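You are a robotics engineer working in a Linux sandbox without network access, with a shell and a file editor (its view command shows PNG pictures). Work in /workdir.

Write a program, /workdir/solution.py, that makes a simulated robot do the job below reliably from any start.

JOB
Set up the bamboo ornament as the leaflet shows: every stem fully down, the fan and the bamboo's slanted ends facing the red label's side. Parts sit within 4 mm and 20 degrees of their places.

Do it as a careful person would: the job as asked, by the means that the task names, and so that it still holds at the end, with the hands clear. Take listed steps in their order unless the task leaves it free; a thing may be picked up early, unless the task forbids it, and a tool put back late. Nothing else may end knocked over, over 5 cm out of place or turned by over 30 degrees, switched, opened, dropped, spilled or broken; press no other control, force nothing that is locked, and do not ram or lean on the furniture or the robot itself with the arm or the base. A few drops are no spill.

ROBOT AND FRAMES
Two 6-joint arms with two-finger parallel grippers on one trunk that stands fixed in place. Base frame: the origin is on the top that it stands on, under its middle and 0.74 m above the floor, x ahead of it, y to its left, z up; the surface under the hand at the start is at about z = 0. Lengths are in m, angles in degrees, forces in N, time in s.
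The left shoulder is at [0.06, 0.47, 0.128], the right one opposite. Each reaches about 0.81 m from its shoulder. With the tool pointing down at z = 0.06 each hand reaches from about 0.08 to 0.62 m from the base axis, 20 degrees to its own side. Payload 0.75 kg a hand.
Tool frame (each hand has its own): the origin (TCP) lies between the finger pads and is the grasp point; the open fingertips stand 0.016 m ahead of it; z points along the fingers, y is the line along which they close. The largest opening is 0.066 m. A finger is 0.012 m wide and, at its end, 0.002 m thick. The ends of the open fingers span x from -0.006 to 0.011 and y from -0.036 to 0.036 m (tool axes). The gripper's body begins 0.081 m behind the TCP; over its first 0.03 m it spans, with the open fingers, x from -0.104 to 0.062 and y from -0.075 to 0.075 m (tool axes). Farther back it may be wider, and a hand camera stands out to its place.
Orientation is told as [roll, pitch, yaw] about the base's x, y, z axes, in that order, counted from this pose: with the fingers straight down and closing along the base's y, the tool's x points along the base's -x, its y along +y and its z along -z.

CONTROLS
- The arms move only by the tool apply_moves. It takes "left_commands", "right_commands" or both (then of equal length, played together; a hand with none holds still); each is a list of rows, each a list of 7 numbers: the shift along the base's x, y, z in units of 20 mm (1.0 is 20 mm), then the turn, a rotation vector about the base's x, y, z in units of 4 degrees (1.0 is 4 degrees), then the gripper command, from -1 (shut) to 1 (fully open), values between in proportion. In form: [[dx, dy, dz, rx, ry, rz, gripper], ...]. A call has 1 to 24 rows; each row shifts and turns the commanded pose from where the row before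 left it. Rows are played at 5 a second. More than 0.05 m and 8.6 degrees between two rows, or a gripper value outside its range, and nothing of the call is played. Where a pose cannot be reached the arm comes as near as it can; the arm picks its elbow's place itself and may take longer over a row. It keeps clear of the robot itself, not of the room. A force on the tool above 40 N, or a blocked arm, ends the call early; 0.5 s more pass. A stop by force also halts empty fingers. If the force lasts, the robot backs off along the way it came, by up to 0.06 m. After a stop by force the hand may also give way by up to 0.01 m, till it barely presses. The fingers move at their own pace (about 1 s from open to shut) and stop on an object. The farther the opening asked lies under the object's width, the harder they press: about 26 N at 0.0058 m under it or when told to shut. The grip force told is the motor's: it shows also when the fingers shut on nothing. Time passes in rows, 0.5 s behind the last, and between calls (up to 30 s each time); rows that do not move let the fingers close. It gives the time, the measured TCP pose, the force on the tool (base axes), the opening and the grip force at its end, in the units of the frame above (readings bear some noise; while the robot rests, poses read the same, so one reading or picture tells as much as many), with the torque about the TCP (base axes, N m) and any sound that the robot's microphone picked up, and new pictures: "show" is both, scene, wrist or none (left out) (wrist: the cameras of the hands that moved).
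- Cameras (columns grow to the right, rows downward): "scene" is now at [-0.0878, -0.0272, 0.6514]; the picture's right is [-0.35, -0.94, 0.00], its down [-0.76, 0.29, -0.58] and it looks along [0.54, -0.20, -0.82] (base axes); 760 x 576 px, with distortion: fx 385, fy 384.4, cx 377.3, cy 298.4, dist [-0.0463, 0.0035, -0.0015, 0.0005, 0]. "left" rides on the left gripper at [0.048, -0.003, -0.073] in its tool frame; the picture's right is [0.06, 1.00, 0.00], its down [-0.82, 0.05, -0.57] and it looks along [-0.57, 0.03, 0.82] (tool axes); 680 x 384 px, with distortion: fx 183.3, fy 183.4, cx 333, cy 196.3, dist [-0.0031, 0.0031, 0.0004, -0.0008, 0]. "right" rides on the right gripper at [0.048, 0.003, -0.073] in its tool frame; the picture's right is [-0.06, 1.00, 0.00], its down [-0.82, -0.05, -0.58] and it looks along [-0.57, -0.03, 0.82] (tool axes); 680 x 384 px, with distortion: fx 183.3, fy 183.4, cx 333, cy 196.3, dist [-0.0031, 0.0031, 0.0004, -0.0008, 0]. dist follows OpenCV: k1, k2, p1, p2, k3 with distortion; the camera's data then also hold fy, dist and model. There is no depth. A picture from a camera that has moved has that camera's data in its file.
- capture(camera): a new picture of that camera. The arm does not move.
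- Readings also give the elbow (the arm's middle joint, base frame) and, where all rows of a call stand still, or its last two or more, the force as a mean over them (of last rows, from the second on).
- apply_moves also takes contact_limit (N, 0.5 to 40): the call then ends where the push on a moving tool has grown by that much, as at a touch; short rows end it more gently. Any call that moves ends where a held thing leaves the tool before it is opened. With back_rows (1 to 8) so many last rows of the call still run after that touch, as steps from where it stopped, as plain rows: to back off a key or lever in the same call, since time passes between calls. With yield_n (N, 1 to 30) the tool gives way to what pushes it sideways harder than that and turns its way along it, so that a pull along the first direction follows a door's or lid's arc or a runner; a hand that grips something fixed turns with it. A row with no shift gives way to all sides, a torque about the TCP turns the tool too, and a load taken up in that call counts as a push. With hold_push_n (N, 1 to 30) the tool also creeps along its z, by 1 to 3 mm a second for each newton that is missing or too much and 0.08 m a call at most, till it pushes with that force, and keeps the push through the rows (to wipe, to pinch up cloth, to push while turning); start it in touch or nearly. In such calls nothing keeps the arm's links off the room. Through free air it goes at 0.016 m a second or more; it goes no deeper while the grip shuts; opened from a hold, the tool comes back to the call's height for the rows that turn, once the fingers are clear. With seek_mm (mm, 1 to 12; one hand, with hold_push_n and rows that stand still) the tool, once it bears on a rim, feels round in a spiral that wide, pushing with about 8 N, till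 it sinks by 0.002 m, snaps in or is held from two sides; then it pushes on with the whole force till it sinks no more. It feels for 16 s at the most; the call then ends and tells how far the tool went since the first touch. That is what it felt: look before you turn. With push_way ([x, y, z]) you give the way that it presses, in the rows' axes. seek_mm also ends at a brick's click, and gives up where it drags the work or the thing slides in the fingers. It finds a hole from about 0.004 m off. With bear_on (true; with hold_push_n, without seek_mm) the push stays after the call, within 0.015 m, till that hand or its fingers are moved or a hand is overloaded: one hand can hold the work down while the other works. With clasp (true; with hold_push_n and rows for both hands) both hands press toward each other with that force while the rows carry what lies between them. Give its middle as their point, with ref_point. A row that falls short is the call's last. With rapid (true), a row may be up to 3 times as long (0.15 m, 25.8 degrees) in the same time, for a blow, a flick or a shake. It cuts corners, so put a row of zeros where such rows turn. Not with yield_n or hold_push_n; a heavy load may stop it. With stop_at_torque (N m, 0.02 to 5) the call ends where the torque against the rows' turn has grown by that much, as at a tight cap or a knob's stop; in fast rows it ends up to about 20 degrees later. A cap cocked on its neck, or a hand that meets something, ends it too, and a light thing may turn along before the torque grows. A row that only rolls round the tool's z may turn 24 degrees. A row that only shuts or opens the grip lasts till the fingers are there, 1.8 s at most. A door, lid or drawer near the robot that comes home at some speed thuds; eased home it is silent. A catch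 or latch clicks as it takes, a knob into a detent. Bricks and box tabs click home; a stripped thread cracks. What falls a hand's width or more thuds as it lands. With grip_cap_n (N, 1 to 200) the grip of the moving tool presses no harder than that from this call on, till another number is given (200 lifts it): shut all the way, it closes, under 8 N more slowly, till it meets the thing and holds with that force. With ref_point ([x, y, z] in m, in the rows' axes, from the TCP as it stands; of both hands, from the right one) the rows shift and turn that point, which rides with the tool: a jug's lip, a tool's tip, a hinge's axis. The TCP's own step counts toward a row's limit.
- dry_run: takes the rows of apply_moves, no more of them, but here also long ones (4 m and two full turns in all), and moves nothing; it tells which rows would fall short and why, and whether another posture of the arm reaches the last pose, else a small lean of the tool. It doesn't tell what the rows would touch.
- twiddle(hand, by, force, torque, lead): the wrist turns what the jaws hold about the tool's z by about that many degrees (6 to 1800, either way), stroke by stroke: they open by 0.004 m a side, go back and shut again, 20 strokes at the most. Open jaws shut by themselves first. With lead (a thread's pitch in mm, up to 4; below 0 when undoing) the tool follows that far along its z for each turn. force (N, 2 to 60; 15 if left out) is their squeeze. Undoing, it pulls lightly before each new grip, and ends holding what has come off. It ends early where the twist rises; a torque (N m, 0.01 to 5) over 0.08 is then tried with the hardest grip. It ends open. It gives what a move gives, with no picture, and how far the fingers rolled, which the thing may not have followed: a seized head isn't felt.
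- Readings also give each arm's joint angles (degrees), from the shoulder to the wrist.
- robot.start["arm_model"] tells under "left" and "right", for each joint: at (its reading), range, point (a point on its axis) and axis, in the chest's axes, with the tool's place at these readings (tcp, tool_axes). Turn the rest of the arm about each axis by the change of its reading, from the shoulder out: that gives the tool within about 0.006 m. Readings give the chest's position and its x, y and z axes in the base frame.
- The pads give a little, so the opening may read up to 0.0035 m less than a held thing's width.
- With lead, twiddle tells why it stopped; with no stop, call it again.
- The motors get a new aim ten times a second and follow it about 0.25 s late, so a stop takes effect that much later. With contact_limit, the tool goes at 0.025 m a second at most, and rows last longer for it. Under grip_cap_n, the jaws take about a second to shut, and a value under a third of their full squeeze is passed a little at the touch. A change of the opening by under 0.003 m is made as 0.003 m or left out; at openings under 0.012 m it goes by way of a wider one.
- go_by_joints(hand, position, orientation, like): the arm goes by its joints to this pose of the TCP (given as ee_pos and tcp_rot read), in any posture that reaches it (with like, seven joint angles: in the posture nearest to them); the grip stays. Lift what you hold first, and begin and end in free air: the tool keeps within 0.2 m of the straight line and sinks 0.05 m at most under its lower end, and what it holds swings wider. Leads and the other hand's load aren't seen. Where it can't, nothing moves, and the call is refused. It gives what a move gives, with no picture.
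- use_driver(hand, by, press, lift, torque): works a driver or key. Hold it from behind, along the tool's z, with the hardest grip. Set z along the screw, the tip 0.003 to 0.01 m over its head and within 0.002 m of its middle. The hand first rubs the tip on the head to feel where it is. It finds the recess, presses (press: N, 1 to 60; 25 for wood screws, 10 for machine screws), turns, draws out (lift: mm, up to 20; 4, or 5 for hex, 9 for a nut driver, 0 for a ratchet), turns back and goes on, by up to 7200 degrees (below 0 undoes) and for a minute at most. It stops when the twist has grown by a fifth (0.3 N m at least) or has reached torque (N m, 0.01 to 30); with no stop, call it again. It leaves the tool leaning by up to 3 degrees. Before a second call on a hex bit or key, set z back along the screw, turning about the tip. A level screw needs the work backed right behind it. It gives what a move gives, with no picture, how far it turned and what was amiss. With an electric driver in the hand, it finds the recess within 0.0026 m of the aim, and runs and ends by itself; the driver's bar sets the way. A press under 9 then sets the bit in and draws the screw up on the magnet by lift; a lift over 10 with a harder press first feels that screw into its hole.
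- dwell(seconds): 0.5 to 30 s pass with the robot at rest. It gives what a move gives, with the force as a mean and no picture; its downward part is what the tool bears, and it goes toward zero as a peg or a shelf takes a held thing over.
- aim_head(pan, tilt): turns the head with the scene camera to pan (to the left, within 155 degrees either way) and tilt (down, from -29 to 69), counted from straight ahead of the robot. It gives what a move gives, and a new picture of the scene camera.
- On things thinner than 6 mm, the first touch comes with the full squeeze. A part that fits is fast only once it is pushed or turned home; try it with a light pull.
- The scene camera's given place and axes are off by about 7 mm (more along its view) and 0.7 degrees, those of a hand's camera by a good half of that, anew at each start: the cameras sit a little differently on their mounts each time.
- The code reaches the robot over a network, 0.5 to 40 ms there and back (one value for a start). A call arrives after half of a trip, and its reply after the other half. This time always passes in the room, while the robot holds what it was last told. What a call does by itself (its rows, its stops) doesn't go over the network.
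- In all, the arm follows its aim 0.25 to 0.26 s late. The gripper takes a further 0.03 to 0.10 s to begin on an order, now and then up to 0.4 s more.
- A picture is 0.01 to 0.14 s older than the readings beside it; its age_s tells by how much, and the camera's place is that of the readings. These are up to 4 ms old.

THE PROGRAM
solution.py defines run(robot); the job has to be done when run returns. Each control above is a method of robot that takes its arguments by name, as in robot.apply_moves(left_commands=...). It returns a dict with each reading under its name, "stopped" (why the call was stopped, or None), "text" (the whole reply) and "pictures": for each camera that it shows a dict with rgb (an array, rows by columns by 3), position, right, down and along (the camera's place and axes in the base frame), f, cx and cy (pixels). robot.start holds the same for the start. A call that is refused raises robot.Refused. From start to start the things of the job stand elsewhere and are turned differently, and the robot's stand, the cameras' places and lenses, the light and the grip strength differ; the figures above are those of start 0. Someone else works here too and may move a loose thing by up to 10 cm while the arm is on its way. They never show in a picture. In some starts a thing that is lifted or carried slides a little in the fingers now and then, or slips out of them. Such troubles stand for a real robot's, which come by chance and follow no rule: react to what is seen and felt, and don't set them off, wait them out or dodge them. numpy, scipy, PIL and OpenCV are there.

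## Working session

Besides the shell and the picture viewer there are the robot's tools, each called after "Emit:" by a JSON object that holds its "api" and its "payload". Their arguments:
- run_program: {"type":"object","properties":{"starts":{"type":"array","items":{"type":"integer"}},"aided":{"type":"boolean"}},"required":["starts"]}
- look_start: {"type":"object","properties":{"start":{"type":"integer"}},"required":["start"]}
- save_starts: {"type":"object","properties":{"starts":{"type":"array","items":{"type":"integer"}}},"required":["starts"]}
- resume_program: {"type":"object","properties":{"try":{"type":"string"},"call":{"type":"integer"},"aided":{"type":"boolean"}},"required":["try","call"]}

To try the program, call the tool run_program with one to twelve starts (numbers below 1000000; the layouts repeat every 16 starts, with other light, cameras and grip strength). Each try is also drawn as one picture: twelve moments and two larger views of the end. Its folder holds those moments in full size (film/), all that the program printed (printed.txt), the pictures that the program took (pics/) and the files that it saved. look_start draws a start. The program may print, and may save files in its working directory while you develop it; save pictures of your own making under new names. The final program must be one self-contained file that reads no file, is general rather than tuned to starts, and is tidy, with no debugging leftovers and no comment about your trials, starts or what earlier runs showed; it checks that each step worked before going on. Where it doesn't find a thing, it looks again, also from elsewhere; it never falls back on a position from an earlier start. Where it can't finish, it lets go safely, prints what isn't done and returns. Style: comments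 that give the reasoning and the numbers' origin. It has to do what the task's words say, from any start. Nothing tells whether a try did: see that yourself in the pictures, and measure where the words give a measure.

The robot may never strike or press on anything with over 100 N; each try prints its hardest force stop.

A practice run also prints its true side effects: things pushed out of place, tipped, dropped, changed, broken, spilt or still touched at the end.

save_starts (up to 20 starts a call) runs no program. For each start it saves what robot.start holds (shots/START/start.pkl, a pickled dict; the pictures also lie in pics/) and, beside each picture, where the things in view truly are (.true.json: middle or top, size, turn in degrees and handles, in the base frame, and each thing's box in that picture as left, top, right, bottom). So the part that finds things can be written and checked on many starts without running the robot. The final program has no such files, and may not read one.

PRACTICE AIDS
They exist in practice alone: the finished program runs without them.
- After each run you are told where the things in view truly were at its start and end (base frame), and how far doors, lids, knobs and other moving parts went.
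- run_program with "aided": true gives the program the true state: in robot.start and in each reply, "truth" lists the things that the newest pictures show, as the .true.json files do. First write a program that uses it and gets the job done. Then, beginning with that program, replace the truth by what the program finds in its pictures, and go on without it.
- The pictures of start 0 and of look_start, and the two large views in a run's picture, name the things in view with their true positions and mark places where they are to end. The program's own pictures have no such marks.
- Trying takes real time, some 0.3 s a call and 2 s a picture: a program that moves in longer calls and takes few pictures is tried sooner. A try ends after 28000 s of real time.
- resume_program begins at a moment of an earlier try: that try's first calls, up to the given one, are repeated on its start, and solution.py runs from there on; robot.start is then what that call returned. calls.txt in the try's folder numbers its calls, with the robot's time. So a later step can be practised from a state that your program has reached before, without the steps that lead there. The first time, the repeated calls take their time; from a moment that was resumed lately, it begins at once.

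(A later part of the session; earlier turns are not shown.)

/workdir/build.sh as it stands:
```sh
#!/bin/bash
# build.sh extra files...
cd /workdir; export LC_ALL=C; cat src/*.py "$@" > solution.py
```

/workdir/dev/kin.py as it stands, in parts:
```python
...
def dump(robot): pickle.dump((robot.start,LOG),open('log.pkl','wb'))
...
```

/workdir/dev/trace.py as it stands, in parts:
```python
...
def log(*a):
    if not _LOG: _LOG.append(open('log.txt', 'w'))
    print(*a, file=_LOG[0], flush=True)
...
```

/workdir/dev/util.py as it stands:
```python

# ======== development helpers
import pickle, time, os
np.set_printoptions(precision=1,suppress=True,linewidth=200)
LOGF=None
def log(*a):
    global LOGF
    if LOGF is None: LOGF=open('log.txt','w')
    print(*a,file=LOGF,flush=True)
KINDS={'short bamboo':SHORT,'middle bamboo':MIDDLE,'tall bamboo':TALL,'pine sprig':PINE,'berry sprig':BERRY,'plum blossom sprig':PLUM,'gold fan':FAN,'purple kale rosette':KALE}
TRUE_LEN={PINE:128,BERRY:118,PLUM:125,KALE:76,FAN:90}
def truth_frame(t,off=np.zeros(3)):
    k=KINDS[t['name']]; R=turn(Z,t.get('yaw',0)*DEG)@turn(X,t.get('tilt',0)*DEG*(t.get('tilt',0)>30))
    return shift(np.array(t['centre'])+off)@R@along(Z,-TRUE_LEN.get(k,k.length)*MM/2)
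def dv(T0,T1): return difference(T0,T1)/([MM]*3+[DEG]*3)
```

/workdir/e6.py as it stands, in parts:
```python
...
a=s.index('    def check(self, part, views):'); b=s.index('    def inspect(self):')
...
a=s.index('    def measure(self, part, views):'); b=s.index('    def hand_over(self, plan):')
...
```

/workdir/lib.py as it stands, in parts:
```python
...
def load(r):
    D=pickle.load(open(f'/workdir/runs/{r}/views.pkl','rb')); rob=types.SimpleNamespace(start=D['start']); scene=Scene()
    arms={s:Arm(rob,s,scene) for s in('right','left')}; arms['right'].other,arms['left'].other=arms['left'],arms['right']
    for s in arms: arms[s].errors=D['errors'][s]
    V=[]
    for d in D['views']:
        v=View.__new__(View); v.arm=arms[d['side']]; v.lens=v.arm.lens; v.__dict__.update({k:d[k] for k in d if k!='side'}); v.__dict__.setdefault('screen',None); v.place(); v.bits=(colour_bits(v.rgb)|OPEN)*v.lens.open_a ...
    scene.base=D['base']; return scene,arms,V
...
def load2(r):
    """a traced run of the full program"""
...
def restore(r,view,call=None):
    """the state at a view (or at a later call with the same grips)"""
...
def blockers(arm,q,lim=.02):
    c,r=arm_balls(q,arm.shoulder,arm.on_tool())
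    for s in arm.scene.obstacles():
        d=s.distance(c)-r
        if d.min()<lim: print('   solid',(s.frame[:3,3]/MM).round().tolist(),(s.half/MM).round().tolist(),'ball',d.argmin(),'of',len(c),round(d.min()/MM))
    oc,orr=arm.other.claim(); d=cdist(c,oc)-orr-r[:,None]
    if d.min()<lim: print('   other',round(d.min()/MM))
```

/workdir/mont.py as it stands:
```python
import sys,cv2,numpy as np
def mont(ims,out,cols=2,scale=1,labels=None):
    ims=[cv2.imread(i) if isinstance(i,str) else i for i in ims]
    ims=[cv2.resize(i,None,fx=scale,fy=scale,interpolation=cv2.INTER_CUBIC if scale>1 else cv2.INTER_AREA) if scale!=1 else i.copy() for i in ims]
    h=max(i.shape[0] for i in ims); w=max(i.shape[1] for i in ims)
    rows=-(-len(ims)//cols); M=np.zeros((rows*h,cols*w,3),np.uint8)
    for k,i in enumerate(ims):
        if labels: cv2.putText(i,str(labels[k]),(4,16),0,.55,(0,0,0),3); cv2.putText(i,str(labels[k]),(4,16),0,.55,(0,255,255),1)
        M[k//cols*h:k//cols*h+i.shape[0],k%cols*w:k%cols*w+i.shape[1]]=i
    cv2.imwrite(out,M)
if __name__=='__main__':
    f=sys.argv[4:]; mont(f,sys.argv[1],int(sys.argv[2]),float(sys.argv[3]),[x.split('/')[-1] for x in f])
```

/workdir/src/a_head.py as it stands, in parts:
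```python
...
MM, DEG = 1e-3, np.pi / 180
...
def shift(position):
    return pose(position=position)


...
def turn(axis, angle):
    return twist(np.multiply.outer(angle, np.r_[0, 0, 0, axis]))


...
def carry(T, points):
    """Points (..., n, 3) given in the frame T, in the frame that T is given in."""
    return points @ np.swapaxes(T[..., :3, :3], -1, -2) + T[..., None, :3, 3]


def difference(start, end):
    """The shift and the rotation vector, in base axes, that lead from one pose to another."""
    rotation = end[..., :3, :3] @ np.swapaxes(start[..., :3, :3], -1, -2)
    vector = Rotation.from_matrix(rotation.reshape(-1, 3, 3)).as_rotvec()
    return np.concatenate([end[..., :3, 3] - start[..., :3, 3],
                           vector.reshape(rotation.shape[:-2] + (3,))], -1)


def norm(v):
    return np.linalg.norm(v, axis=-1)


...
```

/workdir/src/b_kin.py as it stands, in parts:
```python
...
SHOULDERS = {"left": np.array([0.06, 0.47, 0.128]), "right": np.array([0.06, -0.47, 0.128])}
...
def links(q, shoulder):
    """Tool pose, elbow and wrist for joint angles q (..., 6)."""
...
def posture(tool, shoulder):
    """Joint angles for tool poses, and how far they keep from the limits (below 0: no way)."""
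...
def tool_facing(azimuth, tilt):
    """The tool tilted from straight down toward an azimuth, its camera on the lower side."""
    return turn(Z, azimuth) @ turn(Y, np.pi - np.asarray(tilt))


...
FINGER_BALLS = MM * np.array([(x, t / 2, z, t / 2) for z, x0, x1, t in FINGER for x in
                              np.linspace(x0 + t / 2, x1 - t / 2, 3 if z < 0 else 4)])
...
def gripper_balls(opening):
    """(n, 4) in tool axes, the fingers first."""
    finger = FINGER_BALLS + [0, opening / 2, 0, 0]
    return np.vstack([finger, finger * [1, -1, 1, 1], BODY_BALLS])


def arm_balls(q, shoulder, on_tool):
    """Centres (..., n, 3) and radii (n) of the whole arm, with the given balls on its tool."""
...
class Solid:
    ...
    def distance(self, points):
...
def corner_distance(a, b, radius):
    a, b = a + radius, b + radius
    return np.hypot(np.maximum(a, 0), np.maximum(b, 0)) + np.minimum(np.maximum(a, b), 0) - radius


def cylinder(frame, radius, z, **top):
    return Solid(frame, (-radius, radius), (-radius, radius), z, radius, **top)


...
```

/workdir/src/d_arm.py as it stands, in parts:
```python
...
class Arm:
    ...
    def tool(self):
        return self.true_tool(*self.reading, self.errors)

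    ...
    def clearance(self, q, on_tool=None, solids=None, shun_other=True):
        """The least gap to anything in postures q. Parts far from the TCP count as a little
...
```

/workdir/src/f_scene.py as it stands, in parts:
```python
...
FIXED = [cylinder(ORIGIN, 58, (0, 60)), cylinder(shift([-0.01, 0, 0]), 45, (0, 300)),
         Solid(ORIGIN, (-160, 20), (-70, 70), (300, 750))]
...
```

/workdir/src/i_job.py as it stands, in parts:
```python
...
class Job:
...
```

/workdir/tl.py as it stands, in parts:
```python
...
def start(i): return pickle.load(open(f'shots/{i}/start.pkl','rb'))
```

```bash
cd /workdir && cat > t53.py <<'EOF'
from lib import *
D,sc,arms,V=restore('015_start61',56,149); R=arms['right']; L=arms['left']
print(R.q/DEG,L.q/DEG,R.clearance(R.q)/MM); blockers(R,R.q,.03)
goal=posture(shift([0.27,-.47,.36])@tool_facing(0,0),R.shoulder)[0]
print('line',(R.clearance(np.linspace(R.q,goal,30))/MM).round())
for dz in np.arange(0,.2,.02):
    q,room=posture(shift(dz*Z)@R.tool,R.shoulder); print('%.2f'%dz,(q/DEG).round(),'%.0f'%(room/DEG),'%.0f'%(R.clearance(q)/MM),end=' | ')
    q,room=posture(R.tool@shift(-dz*Z),R.shoulder); print('%.0f'%(room/DEG),'%.0f'%(R.clearance(q)/MM))
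print([ (m[0],m[1] and np.round(np.sum(m[1],0)[:3]*20,1)) for m in D['moves'][143:152]])
print(R.tool[:3,3]/MM,R.tool[:3,2])
EOF
python t53.py; grep -n -B6 -A14 -m2 "holds the" runs/015_start57/log.txt | cut -c1-180 | head -30; grep -n -B5 -A1 "holds the" runs/015_start58/log.txt | cut -c1-180 | head -40
```

```text
[ 70.8  63.4  27.  -70.4 112.1  98.3] [  0.2 -22.8  86.5  -0.  115.8   0.2] 7.81630534538643
   solid [411.0, -79.0, 128.0] [14.0, 14.0, 33.0] ball 30 of 100 12
   solid [301.0, 18.0, 79.0] [16.0, 2.0, 17.0] ball 83 of 100 17
   solid [301.0, 18.0, 83.0] [27.0, 2.0, 8.0] ball 83 of 100 21
   solid [60.0, -470.0, 80.0] [72.0, 72.0, 80.0] ball 96 of 100 8
line [  8.  -8.  -3.   5.  -6. -10.  -1.   1.   7.  12.  14.  17.  20.  23.  27.  30.  30.  30.  30.  30.  30.  30.  30.  30.  30.  30.  30.  30.  30.  30.]
0.00 [ 71.  63.  27. -70. 112.  98.] 2 8 | 2 8
0.02 [ 71.  64.  22. -72. 114.  94.] 0 8 | -11 11
0.04 [ 71.  67.  11. -75. 116.  86.] -11 10 | -11 11
0.06 [ 71.  66.  11. -76. 116.  84.] -11 9 | -11 11
0.08 [ 71.  64.  11. -77. 116.  82.] -11 8 | -11 11
0.10 [ 71.  62.  11. -78. 117.  80.] -11 7 | -11 11
0.12 [ 71.  60.  11. -79. 117.  78.] -11 6 | -11 11
0.14 [ 71.  59.  11. -80. 118.  76.] -11 6 | -11 10
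0.16 [ 71.  57.  11. -81. 118.  74.] -11 5 | -11 10
0.18 [ 71.  55.  11. -81. 118.  73.] -11 5 | -11 10
[('left', array([0., 0., 0.])), ('left', array([-184.2,  419.6,  225.3])), ('left', array([-38.7,  37.3,   3.2])), ('right', array([13.7,  7.8,  0.2])), ('right', array([0., 0., 0.])), ('right', array([10.4,  0.3,  0. ])), ('right', array([0., 0., 0.])), ('right', array([0., 0., 0.])), ('right', array([0., 0., 0.]))]
[395.2 -34.6 143.7] [ 0.7 -0.6 -0.3]
120-     verify -> pine   z -0.5 yaw 140
121-[365 c151 cpu65 r73911] fill ================ 4 pine sprig
122-     first_grasp -> cost 4.5
123-[365 c151 cpu65 r73911] pick ('right', 'pine sprig', 'h82 t60 d-7 az200', 'TRUE [-1.   0.9 -0.5] tilt 90/90 yaw -12.0/-12')
124-      fit#75 pine  [55] 1.17/149 [-0.4 -0.4  0.2  0.2 -0.   0. ] TRUE [-0.9  1.1  0.1] tilt 90/91 yaw -12.0/-12 col 0.50
125-       settle [-0.2  0.1 -0.1 -0.  -0.3  0.4] 0 [-0.2  0.1 -0.1 -0.  -0.3  0.4]
126:[386 c159 cpu66 r73932] recover ('TROUBLE', Trouble('something holds the right hand up'), [0.0396, 0.066])
127-     first_grasp -> cost 5.0
128-[386 c159 cpu66 r73933] pick ('right', 'pine sprig', 'h82 t90 d-7 az220', 'TRUE [-0.9  1.1  0.1] tilt 90/91 yaw -12.0/-12')
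129-      fit#76 pine  [56] 1.02/139 [ 0.4  0.9 -0.1  0.3 -0.6  0. ] TRUE [-0.5  0.9 -1.1] tilt 90/91 yaw -12.0/-13 col 0.58
130-       settle [ 1.8 -4.2  0.3  0.9 -0.6 -0.3] 1 [-0.1 -1.4 -0.4 -0.3 -0.1 -0.3]
131:[394 c165 cpu66 r73942] recover ('TROUBLE', Trouble('something holds the right hand up'), [0.0436, 0.066])
132-     first_grasp -> cost 5.1
133-[394 c165 cpu67 r73942] pick ('right', 'pine sprig', 'h95 t80 d-7 az210', 'TRUE [-0.5  0.9 -1.1] tilt 90/91 yaw -12.0/-13')
134-      fit#77 pine  [57] 0.98/130 [ 0.3  0.3  0.7 -0.1 -0.   0. ] TRUE [-0.4  1.6 -1.5] tilt 90/91 yaw -12.0/-13 col 0.58
135-       settle [ 1.8 -0.6 -1.3 -0.7  0.4 -0.1] 0 [ 1.8 -0.6 -1.3 -0.7  0.4 -0.1]
136-[400 c170 cpu67 r73950] recover ('TROUBLE', Trouble('something holds the right hand up'), [0.0436, 0.066])
137-     first_grasp -> cost 5.6
138-[400 c170 cpu68 r73950] pick ('right', 'pine sprig', 'h95 t70 d-7 az200', 'TRUE [-0.4  1.6 -1.5] tilt 90/91 yaw -12.0/-13')
139-      fit#78 pine  [58] 1.09/133 [-0.1 -1.1 -0.   0.1  0.6  0. ] TRUE [-1.   1.7 -0.5] tilt 90/91 yaw -12.0/-12 col 0.44
140-       settle [-0.6  0.1 -0.   0.2  0.3  0.1] 0 [-0.6  0.1 -0.   0.2  0.3  0.1]
141-[407 c175 cpu68 r73958] recover ('TROUBLE', Trouble('something holds the right hand up'), [0.039, 0.066])
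142-     first_grasp -> cost 4.7
143-[407 c175 cpu68 r73958] pick ('right', 'pine sprig', 'h82 t60 d-7 az200', 'TRUE [-1.   1.7 -0.5] tilt 90/91 yaw -12.0/-12')
144-      fit#79 pine  [59] 1.18/150 [-0.2  0.2 -0.  -0.2  0.   0. ] TRUE [-0.9  1.7 -0.4] tilt 90/91 yaw -12.0/-12 col 0.37
145-       settle [-1.5  0.   0.3  0.7 -0.1 -0.3] 0 [-1.5  0.   0.3  0.7 -0.1 -0.3]
115-[321 c144 cpu51 r73820] fill ================ 4 pine sprig
116-     first_grasp -> cost 3.7
117-[321 c144 cpu52 r73822] pick ('right', 'pine sprig', 'h82 t70 d-7 az230', 'TRUE [2.1 0.  0.1] tilt 90/91 yaw -80.0/-81')
118-      fit#70 pine  [55] 1.30/146 [1.5 0.1 0.2 0.  0.1 0. ] TRUE [ 2.1  1.  -1. ] tilt 90/91 yaw -80.0/-81 col 0.42
119-       settle [-0.2 -0.7 -3.5  0.4 -0.1  0.2] 0 [-0.2 -0.7 -3.5  0.4 -0.1  0.2]
120:[343 c153 cpu54 r73848] recover ('TROUBLE', Trouble('something holds the right hand up'), [0.0476, 0.0658])
121-     first_grasp -> cost 3.9
122-[343 c153 cpu55 r73848] pick ('right', 'pine sprig', 'h82 t70 d-7 az230', 'TRUE [ 2.1  1.  -1. ] tilt 90/91 yaw -80.0/-81')
123-      fit#71 pine  [56] 1.31/146 [ 0.2  0.6  0.5 -0.  -0.2  0. ] TRUE [ 2.6  1.  -1.6] tilt 90/91 yaw -80.0/-81 col 0.61
124-       settle [-0.1  0.3  1.7 -0.8 -0.3 -0.5] 0 [-0.1  0.3  1.7 -0.8 -0.3 -0.5]
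125:[349 c158 cpu55 r73856] recover ('TROUBLE', Trouble('something holds the right hand up'), [0.0476, 0.0658])
126-     first_grasp -> cost 3.6
127-[349 c158 cpu55 r73857] pick ('right', 'pine sprig', 'h82 t70 d-7 az230', 'TRUE [ 2.6  1.  -1.6] tilt 90/91 yaw -80.0/-81')
128-      fit#72 pine  [57] 1.30/148 [ 0.6  0.2 -0.4 -0.5  0.5  0. ] TRUE [ 2.1  1.2 -1.8] tilt 90/90 yaw -80.0/-80 col 0.50
129-       settle [-0.8 -0.6  1.   0.2  0.8  0.1] 0 [-0.8 -0.6  1.   0.2  0.8  0.1]
130:[355 c163 cpu56 r73864] recover ('TROUBLE', Trouble('something holds the right hand up'), [0.0476, 0.0658])
131-     first_grasp -> cost 3.7
```

```bash
cd /workdir && cat > t54.py <<'EOF'
from lib import *
np.set_printoptions(precision=1,suppress=True,linewidth=200)
D,sc,arms,V=load2(sys.argv[1]); a,b=int(sys.argv[2]),int(sys.argv[3])
for n,m in enumerate(D['moves'][a-1:b],a):
    arm=arms[m[0]]; arm.reading=m[2]; T=arm.tool
    tips=carry(T,gripper_balls(m[4])[[0,3,len(FINGER_BALLS),len(FINGER_BALLS)+3],:3])[:,2]/MM
    print(n,m[0][0],m[1] and (np.sum(m[1],0)[:3]*20),len(m[1] or []),'tcp',T[:3,3]/MM,'z',T[:3,2],'tips',tips,'F',m[3],'w %.1f'%(m[4]/MM),'q',arm.q/DEG)
print({s:(a.errors[:6]/DEG,a.errors[6:9]/MM) for s,a in arms.items()})
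EOF
python t54.py 015_start57 154 165; python t54.py 015_start58 148 153; sed -n 131,150p runs/015_start58/log.txt | cut -c1-150
```

```text
154 r [0. 0. 0.] 1 tcp [ 393.4 -232.6  161.2] z [-0.5  0.6 -0.6] tips [153.  146.4 153.  146.5] F [-4.7 -0.4  0.2] w 40.2 q [  15.2   21.3   87.7   44.7   95.6 -120.5]
155 r [-108.9 -138.5    0.3] 24 tcp [ 290.1 -376.2  168.2] z [-0.3  0.6 -0.8] tips [163.4 167.6 147.5 151.7] F [ 6.7  0.5 -0.3] w 40.2 q [ -3.8 -10.5 121.7  32.6  89.7  17.3]
156 r [ -74.3  -23.8 -115.4] 16 tcp [ 211.5 -405.3   57.9] z [-0.1  0.5 -0.8] tips [38.8 42.9 50.2 54.4] F [ 1.2 -0.2  2.9] w 40.2 q [-14.  -17.5 151.4  32.3  66.7  73. ]
157 r [ -4.   15.5 -22.8] 3 tcp [ 214.  -397.6   47.6] z [-0.1  0.5 -0.8] tips [28.9 33.1 39.7 43.9] F [ 6.4 -3.4  8.2] w 39.6 q [-12.3 -15.8 152.9  35.1  62.8  72. ]
158 r [ -8.4  16.5 -27.7] 4 tcp [ 214.2 -396.7   46.8] z [-0.1  0.5 -0.8] tips [28.1 32.3 39.  43.2] F [ 5.9 -2.2  9.1] w 39.8 q [-12.1 -15.5 152.9  35.4  62.5  71.8]
159 r [ -8.6  15.6 -26.9] 4 tcp [ 214.1 -396.7   46.7] z [-0.1  0.5 -0.8] tips [28.  32.2 38.8 43.1] F [ 5.2 -3.1  8.6] w 39.6 q [-12.1 -15.5 153.   35.4  62.5  71.8]
160 r [0. 0. 0.] 1 tcp [ 215.1 -396.8   46.2] z [-0.1  0.5 -0.8] tips [27.2 31.4 38.5 42.7] F [ 8.6 -4.2  7.4] w 42.4 q [-12.  -15.5 153.   35.5  62.1  71.6]
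161 r [-25.5  14.4  15.5] 16 tcp [ 196.3 -374.3   66.9] z [ 0.1 -0.  -1. ] tips [53.4 53.5 50.4 50.5] F [4.5 0.9 1.1] w 43.6 q [ 37.4 -31.2 151.2  -2.9  57.1 139.9]
162 r [ 4.6 -3.6  0.5] 1 tcp [ 198.7 -376.7   67.8] z [ 0.1  0.  -1. ] tips [54.8 55.  50.9 51. ] F [2.  4.3 1.5] w 43.6 q [ 36.8 -32.2 151.7  -3.4  56.5 139.5]
163 r [  3.   -1.4 -30.3] 3 tcp [ 199.9 -378.    55.9] z [ 0.1 -0.  -1. ] tips [42.7 42.8 39.2 39.3] F [-0.2  2.1  3.3] w 43.6 q [ 36.  -29.6 152.7  -3.4  53.7 139. ]
164 r [  4.7  -0.4 -33.4] 4 tcp [ 199.9 -378.2   55.7] z [ 0.1 -0.  -1. ] tips [42.5 42.6 39.  39.1] F [-0.2  2.4  2.8] w 43.6 q [ 36.  -29.6 152.7  -3.4  53.6 138.9]
165 r [  4.6  -0.1 -33.2] 4 tcp [ 199.9 -378.2   55.6] z [ 0.1 -0.  -1. ] tips [42.4 42.5 39.  39. ] F [-0.8  1.8  3. ] w 43.6 q [ 36.  -29.6 152.7  -3.4  53.6 138.9]
{'right': (array([ 1.7,  0.3, -0.2, -3.7, -1.9,  4. ]), array([-0.6,  1.6,  0.3])), 'left': (array([ 0.4,  0.2,  0.1,  1.4,  1.2, -0.2]), array([ 0.6, -1.6,  1.9]))}
148 r [0. 0. 0.] 1 tcp [ 306.7 -161.3  161.6] z [-0.9  0.3 -0.4] tips [157.7 149.8 157.6 149.8] F [ 2.9  2.9 -3.4] w 47.6 q [  31.    33.2   78.3   50.6  115.9 -129.2]
149 r [-152.2 -153.3  -91.2] 24 tcp [ 149.  -324.1   68.6] z [ 0.3  0.  -0.9] tips [55.  57.9 52.7 55.5] F [ 2.3  4.6 -0.1] w 47.6 q [ 81.6 -32.  153.4 -23.1  57.5 -94.8]
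150 r [-0.5 -1.1 -1.5] 3 tcp [ 149.8 -324.5   67.6] z [ 0.4  0.  -0.9] tips [53.8 56.8 52.1 55.1] F [0.8 2.6 2.4] w 47.6 q [ 82.4 -33.  154.6 -24.5  56.4 -94.4]
151 r [ 10.6  -2.2 -32.5] 4 tcp [ 159.5 -326.9   38.9] z [ 0.4  0.  -0.9] tips [25.7 28.7 22.9 25.8] F [-1.5  0.9  4.2] w 47.6 q [ 78.9 -26.7 157.6 -27.9  47.9 -92.8]
152 r [  6.3   2.6 -17. ] 2 tcp [ 159.6 -327.1   38.7] z [ 0.4  0.  -0.9] tips [25.5 28.5 22.7 25.6] F [-1.5  0.7  3.7] w 47.6 q [ 78.9 -26.7 157.7 -27.9  47.9 -92.7]
153 r [  6.2   2.8 -16.8] 2 tcp [ 159.5 -327.3   38.6] z [ 0.4  0.  -0.9] tips [25.4 28.4 22.6 25.6] F [-1.3  1.   4. ] w 47.6 q [ 78.9 -26.7 157.7 -27.9  47.9 -92.7]
{'right': (array([-1.4, -0.2, -0.2,  3.2,  2.9, -0.9]), array([ 0.6, -1.3, -0.7])), 'left': (array([-0.5, -0.2,  0.2, -0.2, -0.7,  0.9]), array([-0.6,  1.3,  0.3]))}
     first_grasp -> cost 3.7
[355 c163 cpu56 r73865] pick ('right', 'pine sprig', 'h82 t70 d-7 az240', 'TRUE [ 2.1  1.2 -1.8] tilt 90/90 yaw -80.0/-80')
      fit#73 pine  [58] 1.18/148 [-0.5  0.4 -0.1 -0.1  0.   0. ] TRUE [ 2.1  0.6 -1.8] tilt 90/90 yaw -80.0/-80 col 0.64
       settle [-0.8  2.1  3.8 -0.4 -0.2  0.2] 0 [-0.8  2.1  3.8 -0.4 -0.2  0.2]
       settle [-1.  -1.3  1.   0.1  0.1  0.1] 0 [-1.  -1.3  1.   0.1  0.1  0.1]
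       shut 27.8 32.5
      fit#74 pine  [59] 1.35/115 [ 1.4  0.5  0.2 -0.1  2.   0. ] TRUE [ 2.1  0.6 -1.2] tilt 90/92 yaw -80.0/-82
     pick -> width 27.8 force [-0.5 -2.1 -4.8]
     seating -> cost 0.8
[366 c171 cpu57 r73879] insert ('right', 'turned 350')
      fit#75 pine  [60, 61] 0.69/115 [ 1.7 -0.6  0.1 -0.4  1.   0. ] TRUE [ 1.3 -1.2 -0.8] tilt 2/1 yaw -138.0/-97
      fit#76 pine  [60, 61] 0.68/117 [ 5.8 -0.5 -0.1 -0.5  4.4  0. ] TRUE [ 3.7 -2.9 -0.6] tilt 2/4 yaw -138.0/-97
      fit#77 pine  [60, 61] 0.67/117 [ 5.7 -0.5 -0.1 -0.5  4.3  0. ] TRUE [ 3.7 -2.9 -0.6] tilt 2/4 yaw -138.0/-97
      fit#78 pine  [60, 61] 0.69/122 [ 6.6 -0.4  0.6 -0.6  5.4  0. ] TRUE [ 4.1 -3.1 -1.4] tilt 2/5 yaw -138.0/-97
     sight -> foot [-1.7  0.8 19.8] axis [-0.8  0.2]
       settle [ 1.1  0.7  3.5 -0.5  0.8 -0.5] 1 [-0.9 -0.6  1.  -0.1  0.5 -0. ]
      fit#79 pine  [62, 63] 0.63/123 [ 3.   0.2 -0.9  0.3 -2.9  0. ] TRUE [ 4.5 -3.7 -0.8] tilt 3/3 yaw -139.0/-97
      fit#80 pine  [62, 63] 0.64/128 [ 8.4  0.2 -0.8  0.3  1.4  0. ] TRUE [ 7.6 -5.9 -0.8] tilt 3/1 yaw -139.0/-97
      fit#81 pine  [62, 63] 0.64/129 [ 8.4  0.2 -0.9  0.2  1.4  0. ] TRUE [ 7.7 -5.9 -0.7] tilt 3/1 yaw -139.0/-97
      fit#82 pine  [62, 63] 0.63/139 [10.5  0.4  1.7  0.1  3.   0. ] TRUE [ 8.9 -6.8 -3.4] tilt 3/3 yaw -139.0/-97
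```

```bash
cd /workdir && ls runs/015_start57; sed -n 156,160p runs/015_start57/calls.txt | cut -c1-600; cat > t55.py <<'EOF'
from lib import *
def own_gaps(arm,m):
    arm.reading=m[2]; arm.width=m[4]
    q=posture(m[2][1],SHOULDERS[arm.side])[0]
    c,r=arm_balls(q,SHOULDERS[arm.side],gripper_balls(m[4])); n=len(gripper_balls(m[4]))
    sh=SHOULDERS[arm.side]; base=cylinder(shift(sh*[1,1,0]),72,(0,160)); d=base.distance(c[:n])-r[:n]
    own=norm(c[:n,None]-c[None,-4:])-r[:n,None]-r[-4:]
    tool,el,wr=links(q,sh)
    print(q/DEG,'base %.0f ball %d'%(d.min()/MM,d.argmin()-n),'upper %.0f'%(own.min()/MM),np.unravel_index(own.argmin(),own.shape)[0]-n,'wrist-shoulder %.0f'%(norm(wr-sh)/MM),'wrist r,z',norm((wr-sh)[:2])/MM,wr[2]/MM,'tcp r %.0f'%(norm((tool[:3,3]-sh)[:2])/MM))
np.set_printoptions(precision=1,suppress=True,linewidth=200)
for r,cs in (('015_start57',(156,159,165,170,175,180,185,190,195,200)),('015_start58',(153,158,163,168,169))):
    D,sc,arms,V=load2(r)
    for c in cs: print(c,end=' '); own_gaps(arms['right'],D['moves'][c-1])
EOF
python t55.py
```

```text
calls.txt
film
film.png
log.txt
pics
printed.txt
solution.py
views.pkl
156 383.0 s apply_moves
157 384.2 s apply_moves
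158 384.9 s apply_moves
159 385.6 s apply_moves
160 386.9 s apply_moves
156 [-15.7 -17.8 151.6  36.   68.6  69. ] base 16 ball -29 upper 98 -20 wrist-shoulder 206 wrist r,z 181.8781315112738 224.04693846791704 tcp r 170
159 [-13.8 -15.8 153.2  39.   64.4  67.9] base 19 ball -29 upper 106 -1 wrist-shoulder 198 wrist r,z 179.30628300980717 212.17164320727272 tcp r 176
165 [ 34.3 -29.9 153.    0.3  55.5 135. ] base 9 ball -7 upper 88 -7 wrist-shoulder 199 wrist r,z 153.87169621831086 254.3715576934249 tcp r 159
170 [  8.1 -29.7 152.7  18.5  60.2 100. ] base 12 ball -29 upper 107 -29 wrist-shoulder 201 wrist r,z 155.13743054677983 255.03927286593657 tcp r 159
175 [ -6.4 -17.1 151.5  30.1  62.6  79.3] base 21 ball -29 upper 107 -29 wrist-shoulder 207 wrist r,z 183.57247589728252 222.79824116851623 tcp r 168
180 [-13.8 -14.9 153.1  39.   64.1  67.1] base 20 ball -29 upper 106 -1 wrist-shoulder 198 wrist r,z 180.8145631601831 209.60071664844833 tcp r 176
185 [ 33.8 -29.4 153.1   0.7  54.6 134.3] base 9 ball -7 upper 90 -7 wrist-shoulder 198 wrist r,z 154.60175025568643 252.44266211478217 tcp r 161
190 [-15.8 -16.1 152.9  38.4  65.8  66.4] base 17 ball -29 upper 103 -20 wrist-shoulder 200 wrist r,z 179.86970971553524 214.3787172036863 tcp r 174
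195 [ 34.8 -32.5 151.8   0.3  58.2 135. ] base 11 ball -7 upper 85 -7 wrist-shoulder 205 wrist r,z 151.03781698997315 266.74049560667925 tcp r 160
200 [ 32.5 -28.3 150.8   0.4  55.7 132.5] base 22 ball -7 upper 95 -7 wrist-shoulder 210 wrist r,z 163.58153872105814 259.5347570435464 tcp r 170
153 [ 80.3 -26.4 157.9 -31.1  44.9 -91.8] base 26 ball -7 upper 93 -1 wrist-shoulder 174 wrist r,z 144.83923142109396 224.59591476060353 tcp r 186
158 [ 80.7 -26.  158.  -31.4  43.9 -90.7] base 28 ball -7 upper 93 -1 wrist-shoulder 174 wrist r,z 145.57061151650007 223.31920399401264 tcp r 188
163 [ 78.7 -25.  157.5 -30.7  43.4 -93.6] base 28 ball -7 upper 94 -1 wrist-shoulder 176 wrist r,z 148.73117246868003 222.31419109651213 tcp r 189
168 [ 81.3 -13.8 153.7 -34.1  46.6 -88.8] base 43 ball -7 upper 105 -1 wrist-shoulder 195 wrist r,z 179.79254275383894 204.22733625699203 tcp r 194
169 [ 81.  -13.8 153.9 -34.1  46.5 -89.1] base 42 ball -7 upper 104 -1 wrist-shoulder 194 wrist r,z 179.0672839239242 203.62455019595498 tcp r 193
```

```bash
cd /workdir && cat > dev/exp2.py <<'EOF'

def run(robot):
    import pickle
    job = Job(robot); rng = np.random.default_rng(int(abs(robot.start["right_ee_pos"][0]) * 1e5)); out = []
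    arm = job.arms[0]; sh = SHOULDERS["right"]
    arm.errors[:] = 0
    n = 0
    while n < 700:
        if n % 7 < 5:
            az = rng.uniform(-20, 110) * DEG; r = rng.uniform(0.1, 0.26)
            pos = sh * [1, 1, 0] + [r * np.cos(az), r * np.sin(az), rng.uniform(0.015, 0.12)]
        else:
            az = rng.uniform(-100, 60) * DEG; r = rng.uniform(0.06, 0.22)
            pos = np.array([r * np.cos(az), r * np.sin(az), rng.uniform(0.015, 0.25)])
        T = shift(pos) @ tool_facing(rng.uniform(-np.pi, np.pi), rng.uniform(0, 60) * DEG) @ turn(Z, rng.uniform(-np.pi, np.pi))
        q, room = posture(T, sh)
        if room < 0: continue
        g = arm.clearance(q, None, FIXED)
        if g < -0.005 or (g > 0.029 and rng.random() < 0.6): continue
        n += 1
        path = links(np.linspace(arm.q, q, 7), sh)[0]
        rows = [[*map(float, s), 0.3] for s in difference(path[:-1], path[1:]) / ([20 * MM] * 3 + [4 * DEG] * 3)]
        try: r = robot.dry_run(right_commands=rows)
        except robot.Refused as e: r = {"text": "REFUSED " + str(e)}
        out.append((q, T, {k: v for k, v in r.items() if k != "pictures"}))
    pickle.dump(out, open('exp.pkl', 'wb'))
EOF
./build.sh dev/exp2.py
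```

```text
(no output)
```

Emit:
{"api": "run_program", "payload": {"starts": [57,58], "aided": true}}

```text
start 57: the program ran to its end; ended at 7 s after 700 calls; force stops 0; side effects: none; picture: runs/016_start57/film.png
truly, at the start (base frame, m): ornament base middle [0.301, -0.18, 0.034], turned -161.0 degrees; short bamboo middle [0.395, 0.035, 0.069], turned -152.0 degrees; middle bamboo middle [0.384, -0.019, 0.084], turned -32.0 degrees; tall bamboo middle [0.407, 0.088, 0.099], turned -67.0 degrees; pine sprig middle [0.203, -0.36, 0.015], turned -12.0 degrees; pine sprig middle [0.344, -0.531, 0.015], turned -58.0 degrees; plum blossom sprig middle [0.298, -0.399, 0.069], turned -88.0 degrees; berry sprig middle [0.296, -0.327, 0.065], turned -88.0 degrees; purple kale rosette middle [0.12, -0.104, 0.038], turned -65.0 degrees; gold fan middle [0.314, 0.011, 0.051], turned -62.0 degrees; sprig stand middle [0.335, -0.362, 0.014], turned -88.0 degrees; blue plug middle [0.378, 0.342, 0.007], turned -90.0 degrees; yellow plug middle [0.38, 0.286, 0.007], turned -90.0 degrees; ornament leaflet middle [0.585, -0.257, 0.133], turned -99.0 degrees; wiring chart middle [0.651, 0.49, 0.163], turned -90.0 degrees; yellow lead middle [0.269, 0.226, 0.003]
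truly, at the end (base frame, m): ornament base middle [0.301, -0.18, 0.034], turned -161.0 degrees; short bamboo middle [0.395, 0.035, 0.069], turned -152.0 degrees; middle bamboo middle [0.384, -0.019, 0.084], turned -32.0 degrees; tall bamboo middle [0.407, 0.088, 0.099], turned -67.0 degrees; pine sprig middle [0.203, -0.36, 0.015], turned -12.0 degrees; pine sprig middle [0.344, -0.531, 0.015], turned -58.0 degrees; plum blossom sprig middle [0.298, -0.399, 0.069], turned -88.0 degrees; berry sprig middle [0.296, -0.327, 0.065], turned -88.0 degrees; purple kale rosette middle [0.12, -0.104, 0.038], turned -65.0 degrees; gold fan middle [0.314, 0.011, 0.051], turned -62.0 degrees; sprig stand middle [0.335, -0.362, 0.014], turned -88.0 degrees; blue plug middle [0.378, 0.342, 0.007], turned -90.0 degrees; yellow plug middle [0.38, 0.286, 0.007], turned -90.0 degrees; ornament leaflet middle [0.585, -0.257, 0.133], turned -99.0 degrees; wiring chart middle [0.651, 0.49, 0.163], turned -90.0 degrees; yellow lead middle [0.269, 0.226, 0.003]

start 58: the program ran to its end; ended at 33 s after 700 calls; force stops 0; side effects: none; picture: runs/016_start58/film.png
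truly, at the start (base frame, m): ornament base middle [0.222, -0.18, 0.034], turned -87.0 degrees; short bamboo middle [0.407, 0.003, 0.069], turned -145.0 degrees; middle bamboo middle [0.402, -0.052, 0.084], turned -25.0 degrees; tall bamboo middle [0.412, 0.058, 0.099], turned -60.0 degrees; pine sprig middle [0.195, -0.32, 0.015], turned -80.0 degrees; pine sprig middle [0.382, -0.221, 0.015], turned 64.0 degrees; plum blossom sprig middle [0.304, -0.439, 0.069], turned -95.0 degrees; berry sprig middle [0.31, -0.367, 0.065], turned -95.0 degrees; purple kale rosette middle [0.085, -0.025, 0.038], turned -76.0 degrees; gold fan middle [0.329, -0.03, 0.051], turned -55.0 degrees; sprig stand middle [0.344, -0.406, 0.014], turned -95.0 degrees; blue plug middle [0.378, 0.342, 0.007], turned -90.0 degrees; wiring chart middle [0.651, 0.49, 0.163], turned -90.0 degrees; yellow plug middle [0.38, 0.286, 0.007], turned -90.0 degrees; ornament leaflet middle [0.583, -0.244, 0.133], turned -89.0 degrees; yellow lead middle [0.27, 0.226, 0.003]
truly, at the end (base frame, m): ornament base middle [0.222, -0.18, 0.034], turned -87.0 degrees; short bamboo middle [0.407, 0.003, 0.069], turned -145.0 degrees; middle bamboo middle [0.402, -0.052, 0.084], turned -25.0 degrees; tall bamboo middle [0.412, 0.058, 0.099], turned -60.0 degrees; pine sprig middle [0.195, -0.32, 0.015], turned -80.0 degrees; pine sprig middle [0.382, -0.221, 0.015], turned 64.0 degrees; plum blossom sprig middle [0.304, -0.439, 0.069], turned -95.0 degrees; berry sprig middle [0.31, -0.367, 0.065], turned -95.0 degrees; purple kale rosette middle [0.085, -0.025, 0.038], turned -76.0 degrees; gold fan middle [0.329, -0.03, 0.051], turned -55.0 degrees; sprig stand middle [0.344, -0.406, 0.014], turned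 -95.0 degrees; blue plug middle [0.378, 0.342, 0.007], turned -90.0 degrees; wiring chart middle [0.651, 0.49, 0.163], turned -90.0 degrees; yellow plug middle [0.38, 0.286, 0.007], turned -90.0 degrees; ornament leaflet middle [0.583, -0.244, 0.133], turned -89.0 degrees; yellow lead middle [0.27, 0.226, 0.003]
```

```bash
cd /workdir && python - <<'EOF'
import pickle,re,collections,numpy as np
E=sum((pickle.load(open(f'runs/016_start{s}/exp.pkl','rb')) for s in (57,58)),[])
print(E[0][2].keys())
C=collections.Counter(); ex={}
for q,T,r in E:
    k=re.sub(r'-?[\d.]+','#',r['text']); k=re.sub(r'(#, )+#','#',k); C[k]+=1; ex[k]=r['text']
for k,n in C.most_common(8): print(n,ex[k][:700],'\n')
print(len(C))
EOF
```

```text
dict_keys(['stopped', 'text', 'every row is in reach', 'truth'])
1209 every row is in reach 

102 right hand would fall short: row 6 (row 6: the arm would meet the robot's body; short by 0.018 m and 3.0 degrees; no clear posture reaches the last pose from here; it does with the tool turned by [-15.0, 0.0, -3.0] degrees about the base axes) 

89 right hand would fall short: row 6 (row 6: the arm would meet the robot's body; short by 0.009 m and 1.0 degrees; no clear posture reaches the last pose from here) 

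3
```

```bash
cd /workdir && cat > t56.py <<'EOF'
from lib import *
import re
E=sum((pickle.load(open(f'runs/016_start{s}/exp.pkl','rb')) for s in (57,58)),[])
print({str(r['every row is in reach'])[:30] for q,T,r in E})
Q=np.array([e[0] for e in E]); T=np.array([e[1] for e in E]); bad=np.array(['short' in e[2]['text'] for e in E])
sh=SHOULDERS['right']; near=norm((T[:,:3,3]-sh)[:,:2])<.265
balls=gripper_balls(.043); c,r=arm_balls(Q,sh,balls); n=len(balls)
def gap(s): return (s.distance(c[:,:n+7].reshape(-1,3)).reshape(len(Q),-1)-r[:n+7])
for name,s,sel in (('base',cylinder(shift(sh*[1,1,0]),72,(0,160)),near),('mast',FIXED[1],~near)):
    G=gap(s); g=G.min(1)/MM
    for lo in range(-5,60,5):
        m=sel&(g>=lo)&(g<lo+5); print(name,lo,m.sum(),bad[m].sum())
m=near&bad; G=gap(cylinder(shift(sh*[1,1,0]),72,(0,160)))
pickle.dump((Q,T,bad,near),open('/tmp/self.pkl','wb'))
EOF
python t56.py | paste - - - -
```

```text
Traceback (most recent call last):
  File "/workdir/t56.py", line 4, in <module>
    print({str(r['every row is in reach'])[:30] for q,T,r in E})
               ~^^^^^^^^^^^^^^^^^^^^^^^^^
KeyError: 'every row is in reach'
```

```bash
cd /workdir && sed -i '4d' t56.py && python t56.py | paste - - - -
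```

```text
base -5 10 3	base 0 44 23	base 5 60 26	base 10 82 33
base 15 78 31	base 20 72 21	base 25 74 20	base 30 65 10
base 35 46 17	base 40 45 5	base 45 26 0	base 50 31 1
base 55 35 0	mast -5 5 0	mast 0 18 0	mast 5 33 0
mast 10 24 1	mast 15 23 0	mast 20 19 0	mast 25 26 0
mast 30 14 0	mast 35 20 0	mast 40 16 0	mast 45 16 0
mast 50 20 0	mast 55 15 0		
```

```bash
cd /workdir && cat > t57.py <<'EOF'
from lib import *
from scipy.optimize import minimize
np.set_printoptions(precision=1,suppress=True,linewidth=200)
Q,T,bad,near=pickle.load(open('/tmp/self.pkl','rb')); Q,T,bad=Q[near],T[near],bad[near]; sh=SHOULDERS['right']
def gapf(p,T=T):
    H=p[0]; S=p[1:].reshape(-1,4); c=(carry(T,S[:,:3]*MM)-sh*[1,1,0])/MM
    d=np.hypot(norm(c[...,:2]),np.maximum(c[...,2]-H,0))-S[:,3]
    return d
def loss(p,w):
    g=gapf(p); g=-np.log(np.exp(-g/2).sum(1))*2
    return np.logaddexp(0,np.where(bad,g,-g)/w).sum()*w
rng=np.random.default_rng(0); res=[]
for rep in range(8):
    S=np.array([[-86,0,-116,125],[0,60,-86,100],[0,-60,-86,100],[0,0,-150,120],[48,0,-80,100]],float)+rng.normal(0,8,(5,4))
    p=np.r_[rng.uniform(90,170),S.ravel()]
    for w in (4,1.5): p=minimize(lambda p:loss(p,w)+1e-3*((p[1:]-S.ravel())**2).sum(),p,method='L-BFGS-B',options=dict(maxiter=150)).x
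    g=gapf(p); res.append((loss(p,1.5),p)); print('%.0f'%loss(p,1.5),((g.min(1)<0)!=bad).sum(),'H %.0f'%p[0],p[1:].reshape(-1,4).round().tolist(),np.bincount(g.argmin(1)[bad],minlength=5))
EOF
python t57.py
```

```text
340 61 H 21 [[-122.0, 6.0, -104.0, 121.0], [1.0, 32.0, -32.0, 150.0], [5.0, -47.0, -97.0, 154.0], [-19.0, -2.0, -160.0, 114.0], [4.0, -32.0, -17.0, 141.0]] [10 79 14  0 87]
349 66 H 13 [[-86.0, 2.0, -122.0, 150.0], [2.0, 39.0, 6.0, 125.0], [1.0, -35.0, -34.0, 156.0], [4.0, 2.0, -147.0, 115.0], [8.0, 28.0, -60.0, 159.0]] [11 60 97  0 22]
392 76 H 17 [[-81.0, 3.0, -123.0, 152.0], [1.0, 36.0, -17.0, 141.0], [1.0, -35.0, -35.0, 154.0], [-10.0, 3.0, -147.0, 126.0], [55.0, 29.0, -74.0, 117.0]] [12 76 96  0  6]
296 63 H 21 [[-122.0, 6.0, -104.0, 121.0], [-0.0, 36.0, -23.0, 144.0], [4.0, -33.0, -17.0, 141.0], [-0.0, -40.0, -100.0, 161.0], [62.0, 32.0, -74.0, 108.0]] [10 74 87 14  5]
392 75 H 17 [[-81.0, 3.0, -123.0, 152.0], [1.0, 36.0, -17.0, 142.0], [1.0, -35.0, -35.0, 154.0], [1.0, -5.0, -161.0, 109.0], [59.0, 30.0, -72.0, 113.0]] [12 76 96  0  6]
392 75 H 17 [[-81.0, 3.0, -122.0, 151.0], [1.0, 36.0, -17.0, 141.0], [1.0, -35.0, -35.0, 154.0], [6.0, 7.0, -141.0, 126.0], [57.0, 29.0, -75.0, 115.0]] [12 76 96  0  6]
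392 75 H 17 [[-81.0, 3.0, -123.0, 151.0], [1.0, 36.0, -17.0, 142.0], [1.0, -35.0, -35.0, 154.0], [-19.0, 10.0, -147.0, 123.0], [58.0, 30.0, -72.0, 115.0]] [12 76 96  0  6]
340 61 H 22 [[-122.0, 6.0, -104.0, 120.0], [1.0, 32.0, -32.0, 150.0], [4.0, -46.0, -96.0, 154.0], [-19.0, 4.0, -152.0, 116.0], [4.0, -32.0, -17.0, 141.0]] [10 79 14  0 87]
```

```bash
cd /workdir && cat > t57.py <<'EOF'
from lib import *
from scipy.optimize import minimize
np.set_printoptions(precision=1,suppress=True,linewidth=200)
Q,T,bad,near=pickle.load(open('/tmp/self.pkl','rb')); Q,T,bad=Q[near],T[near],bad[near]; sh=SHOULDERS['right']
balls=gripper_balls(.043); n=len(balls); c=(carry(T,balls[:,:3])-sh*[1,1,0])/MM; r=balls[:,3]/MM
def box(x,y,z,rad=0):
    a,b=np.abs(c[...,0])-x,np.abs(c[...,1])-y
    return (corner_distance(corner_distance(a,b,rad),c[...,2]-z,0)-r)
def gapf(p):
    return np.stack([box(*p[:4]).min(1)-p[4],box(*p[5:9]).min(1)-p[9]],1)
def loss(p,w):
    g=gapf(p).min(1)
    return np.logaddexp(0,np.where(bad,g,-g)/w).sum()*w
rng=np.random.default_rng(0)
for rep in range(5):
    p=np.array([110,110,25,10,15,60,60,160,30,15.])+rng.normal(0,8,10)
    for w in (4,1.5): p=minimize(loss,p,args=(w,),method='L-BFGS-B',options=dict(maxiter=80)).x
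    g=gapf(p); print('%.0f'%loss(p,1.5),((g.min(1)<0)!=bad).sum(),p.round(),np.bincount(g.argmin(1)[bad]))
im=np.full((800,800,3),255,np.uint8)
for t,b in zip(T,bad):
    d=(t[:3,3]-sh*[1,1,0])/MM; cv2.circle(im,(int(200+2*d[0]),int(600-2*d[1])),int(2+(120-d[2])/20),(0,0,255) if b else (0,160,0),1 if not b else -1)
cv2.circle(im,(200,600),224,(0,0,0)); cv2.imwrite('v/a.png',im)
EOF
python t57.py
```

```text
333 73 [116. 106.  75. 104.   3.  41.  66. 157.  37. -14.] [190]
333 73 [116. 106.  75. 104.   3.  48.  40. 106.  56.  -8.] [190]
333 73 [116. 106.  75. 104.   3.  42.  31. 137.  45. -13.] [190]
333 73 [116. 106.  75. 104.   3.  37.  39. 133.  49. -17.] [190]
333 73 [116. 106.  75. 104.   3.  47.  57. 146.  53. -10.] [190]Traceback (most recent call last):
  File "/workdir/t57.py", line 21, in <module>
    d=(t[:3,3]-sh*[1,1,0])/MM; cv2.circle(im,(int(200+2*d[0]),int(600-2*d[1])),int(2+(120-d[2])/20),(0,0,255) if b else (0,160,0),1 if not b else -1)
                               ~~~~~~~~~~^^^^^^^^^^^^^^^^^^^^^^^^^^^^^^^^^^^^^^^^^^^^^^^^^^^^^^^^^^^^^^^^^^^^^^^^^^^^^^^^^^^^^^^^^^^^^^^^^^^^^^^^^^^^
cv2.error: OpenCV(4.12.0) /io/opencv/modules/imgproc/src/drawing.cpp:1912: error: (-215:Assertion failed) radius >= 0 && thickness <= MAX_THICKNESS && 0 <= shift && shift <= XY_SHIFT in function 'circle'
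```

View /workdir/v/a.png

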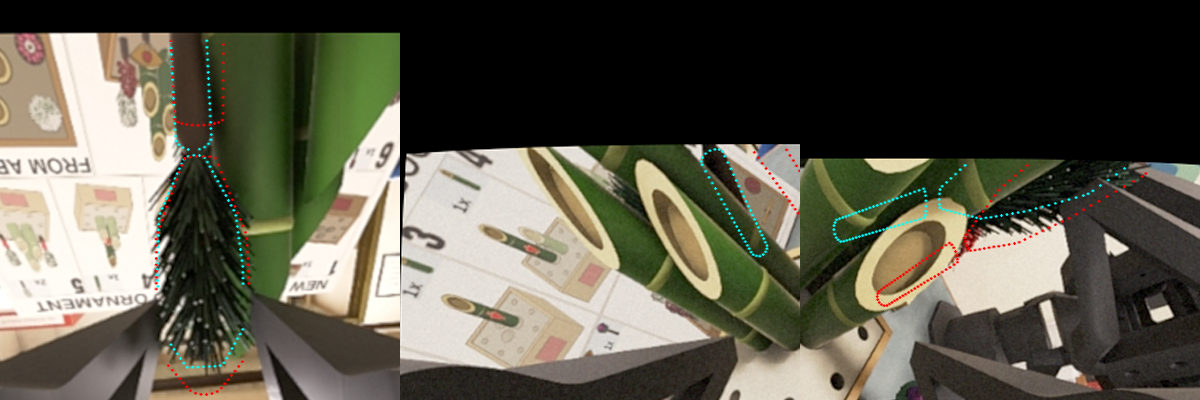

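```bash
cd /workdir && cat > t57.py <<'EOF'
from lib import *
from scipy.optimize import minimize
np.set_printoptions(precision=1,suppress=True,linewidth=200)
Q,T,bad,near=pickle.load(open('/tmp/self.pkl','rb')); Q,T,bad=Q[near],T[near],bad[near]; sh=SHOULDERS['right']
for op in (.02,.043,.066):
    balls=gripper_balls(op); n=len(balls); c=(carry(T,balls[:,:3])-sh*[1,1,0])/MM; r=balls[:,3]/MM
    def gapf(p):
        return (corner_distance(norm(c[...,:2]-p[3:5])-p[0],c[...,2]-p[1],p[2])-r)
    def loss(p,w):
        g=gapf(p).min(1)
        return np.logaddexp(0,np.where(bad,g,-g)/w).sum()*w
    p=np.array([110,75,20,0,0.])
    for w in (4,1.5): p=minimize(loss,p,args=(w,),method='Nelder-Mead').x
    g=gapf(p); print(op,'%.0f'%loss(p,1.5),((g.min(1)<0)!=bad).sum(),p.round(),np.sort(g.min(1)[bad])[-12:].round(), np.unique(g.argmin(1)[bad]-n,return_counts=True))
im=np.full((700,1200,3),255,np.uint8)
for t,b in zip(T,bad):
    d=(t[:3,3]-sh*[1,1,0])/MM; col=(0,0,255) if b else (0,160,0)
    cv2.circle(im,(int(150+2*d[0]),int(580-2*d[1])),3,col,1 if not b else -1)
    cv2.circle(im,(int(500+2.5*norm(d[:2])),int(650-2.5*d[2])),3,col,1 if not b else -1)
cv2.circle(im,(150,580),224,(0,0,0)); cv2.imwrite('v/a.png',im)
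EOF
python t57.py
```

```text
0.02 667 97 [122.  77.   7.   1.  -1.] [11. 11. 11. 11. 11. 11. 12. 12. 12. 13. 14. 20.] (array([-89, -88, -87, -86, -85, -82, -81, -78, -77, -75, -74, -72, -69, -68, -67, -66, -65, -64, -63, -59, -58, -57, -56, -52, -51, -48, -47, -45, -44, -42, -41, -39, -38, -36, -33, -29, -21, -20,
       -12,  -7,  -6]), array([19,  3,  2, 14,  1,  1,  2,  2,  1,  2,  1,  2,  7,  3,  1,  6,  2,  1,  5, 13,  4,  2, 20,  2,  2,  3,  5,  1,  3,  4,  5,  4,  3,  8,  7,  4,  2,  5,  1, 11,  6]))
0.043 347 74 [112.  79.   4.   7.  -0.] [ 5.  5.  6.  6.  6.  6.  7.  7.  7.  7.  7. 11.] (array([-89, -88, -87, -86, -85, -82, -81, -78, -75, -74, -72, -71, -69, -68, -66, -65, -64, -63, -62, -59, -58, -57, -56, -55, -52, -51, -48, -47, -45, -44, -42, -41, -39, -38, -36, -34, -33, -30,
       -29, -21, -20, -12,  -7,  -6]), array([15,  1,  3, 17,  1,  1,  2,  1,  1,  2,  2,  1,  9,  3,  6,  1,  1,  5,  1, 13,  3,  2, 21,  1,  4,  2,  2,  5,  2,  3,  4,  5,  3,  3,  4,  1,  9,  1,  4,  3,  5,  1, 10,  6]))
0.066 176 44 [111.  80.   7.   2.  -2.] [2. 2. 2. 2. 2. 3. 4. 4. 4. 5. 6. 8.] (array([-89, -86, -85, -78, -75, -74, -72, -71, -69, -68, -66, -65, -64, -63, -59, -58, -56, -52, -51, -48, -47, -45, -44, -42, -41, -39, -38, -36, -33, -32, -30, -29, -21, -20, -12,  -7,  -6]), array([20, 20,  2,  1,  2,  1,  3,  2,  7,  3,  4,  1,  1,  6, 17,  3, 24,  2,  3,  2,  3,  2,  6,  4,  3,  3,  2,  4,  9,  2,  1,  3,  3,  4,  1, 10,  6]))
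```

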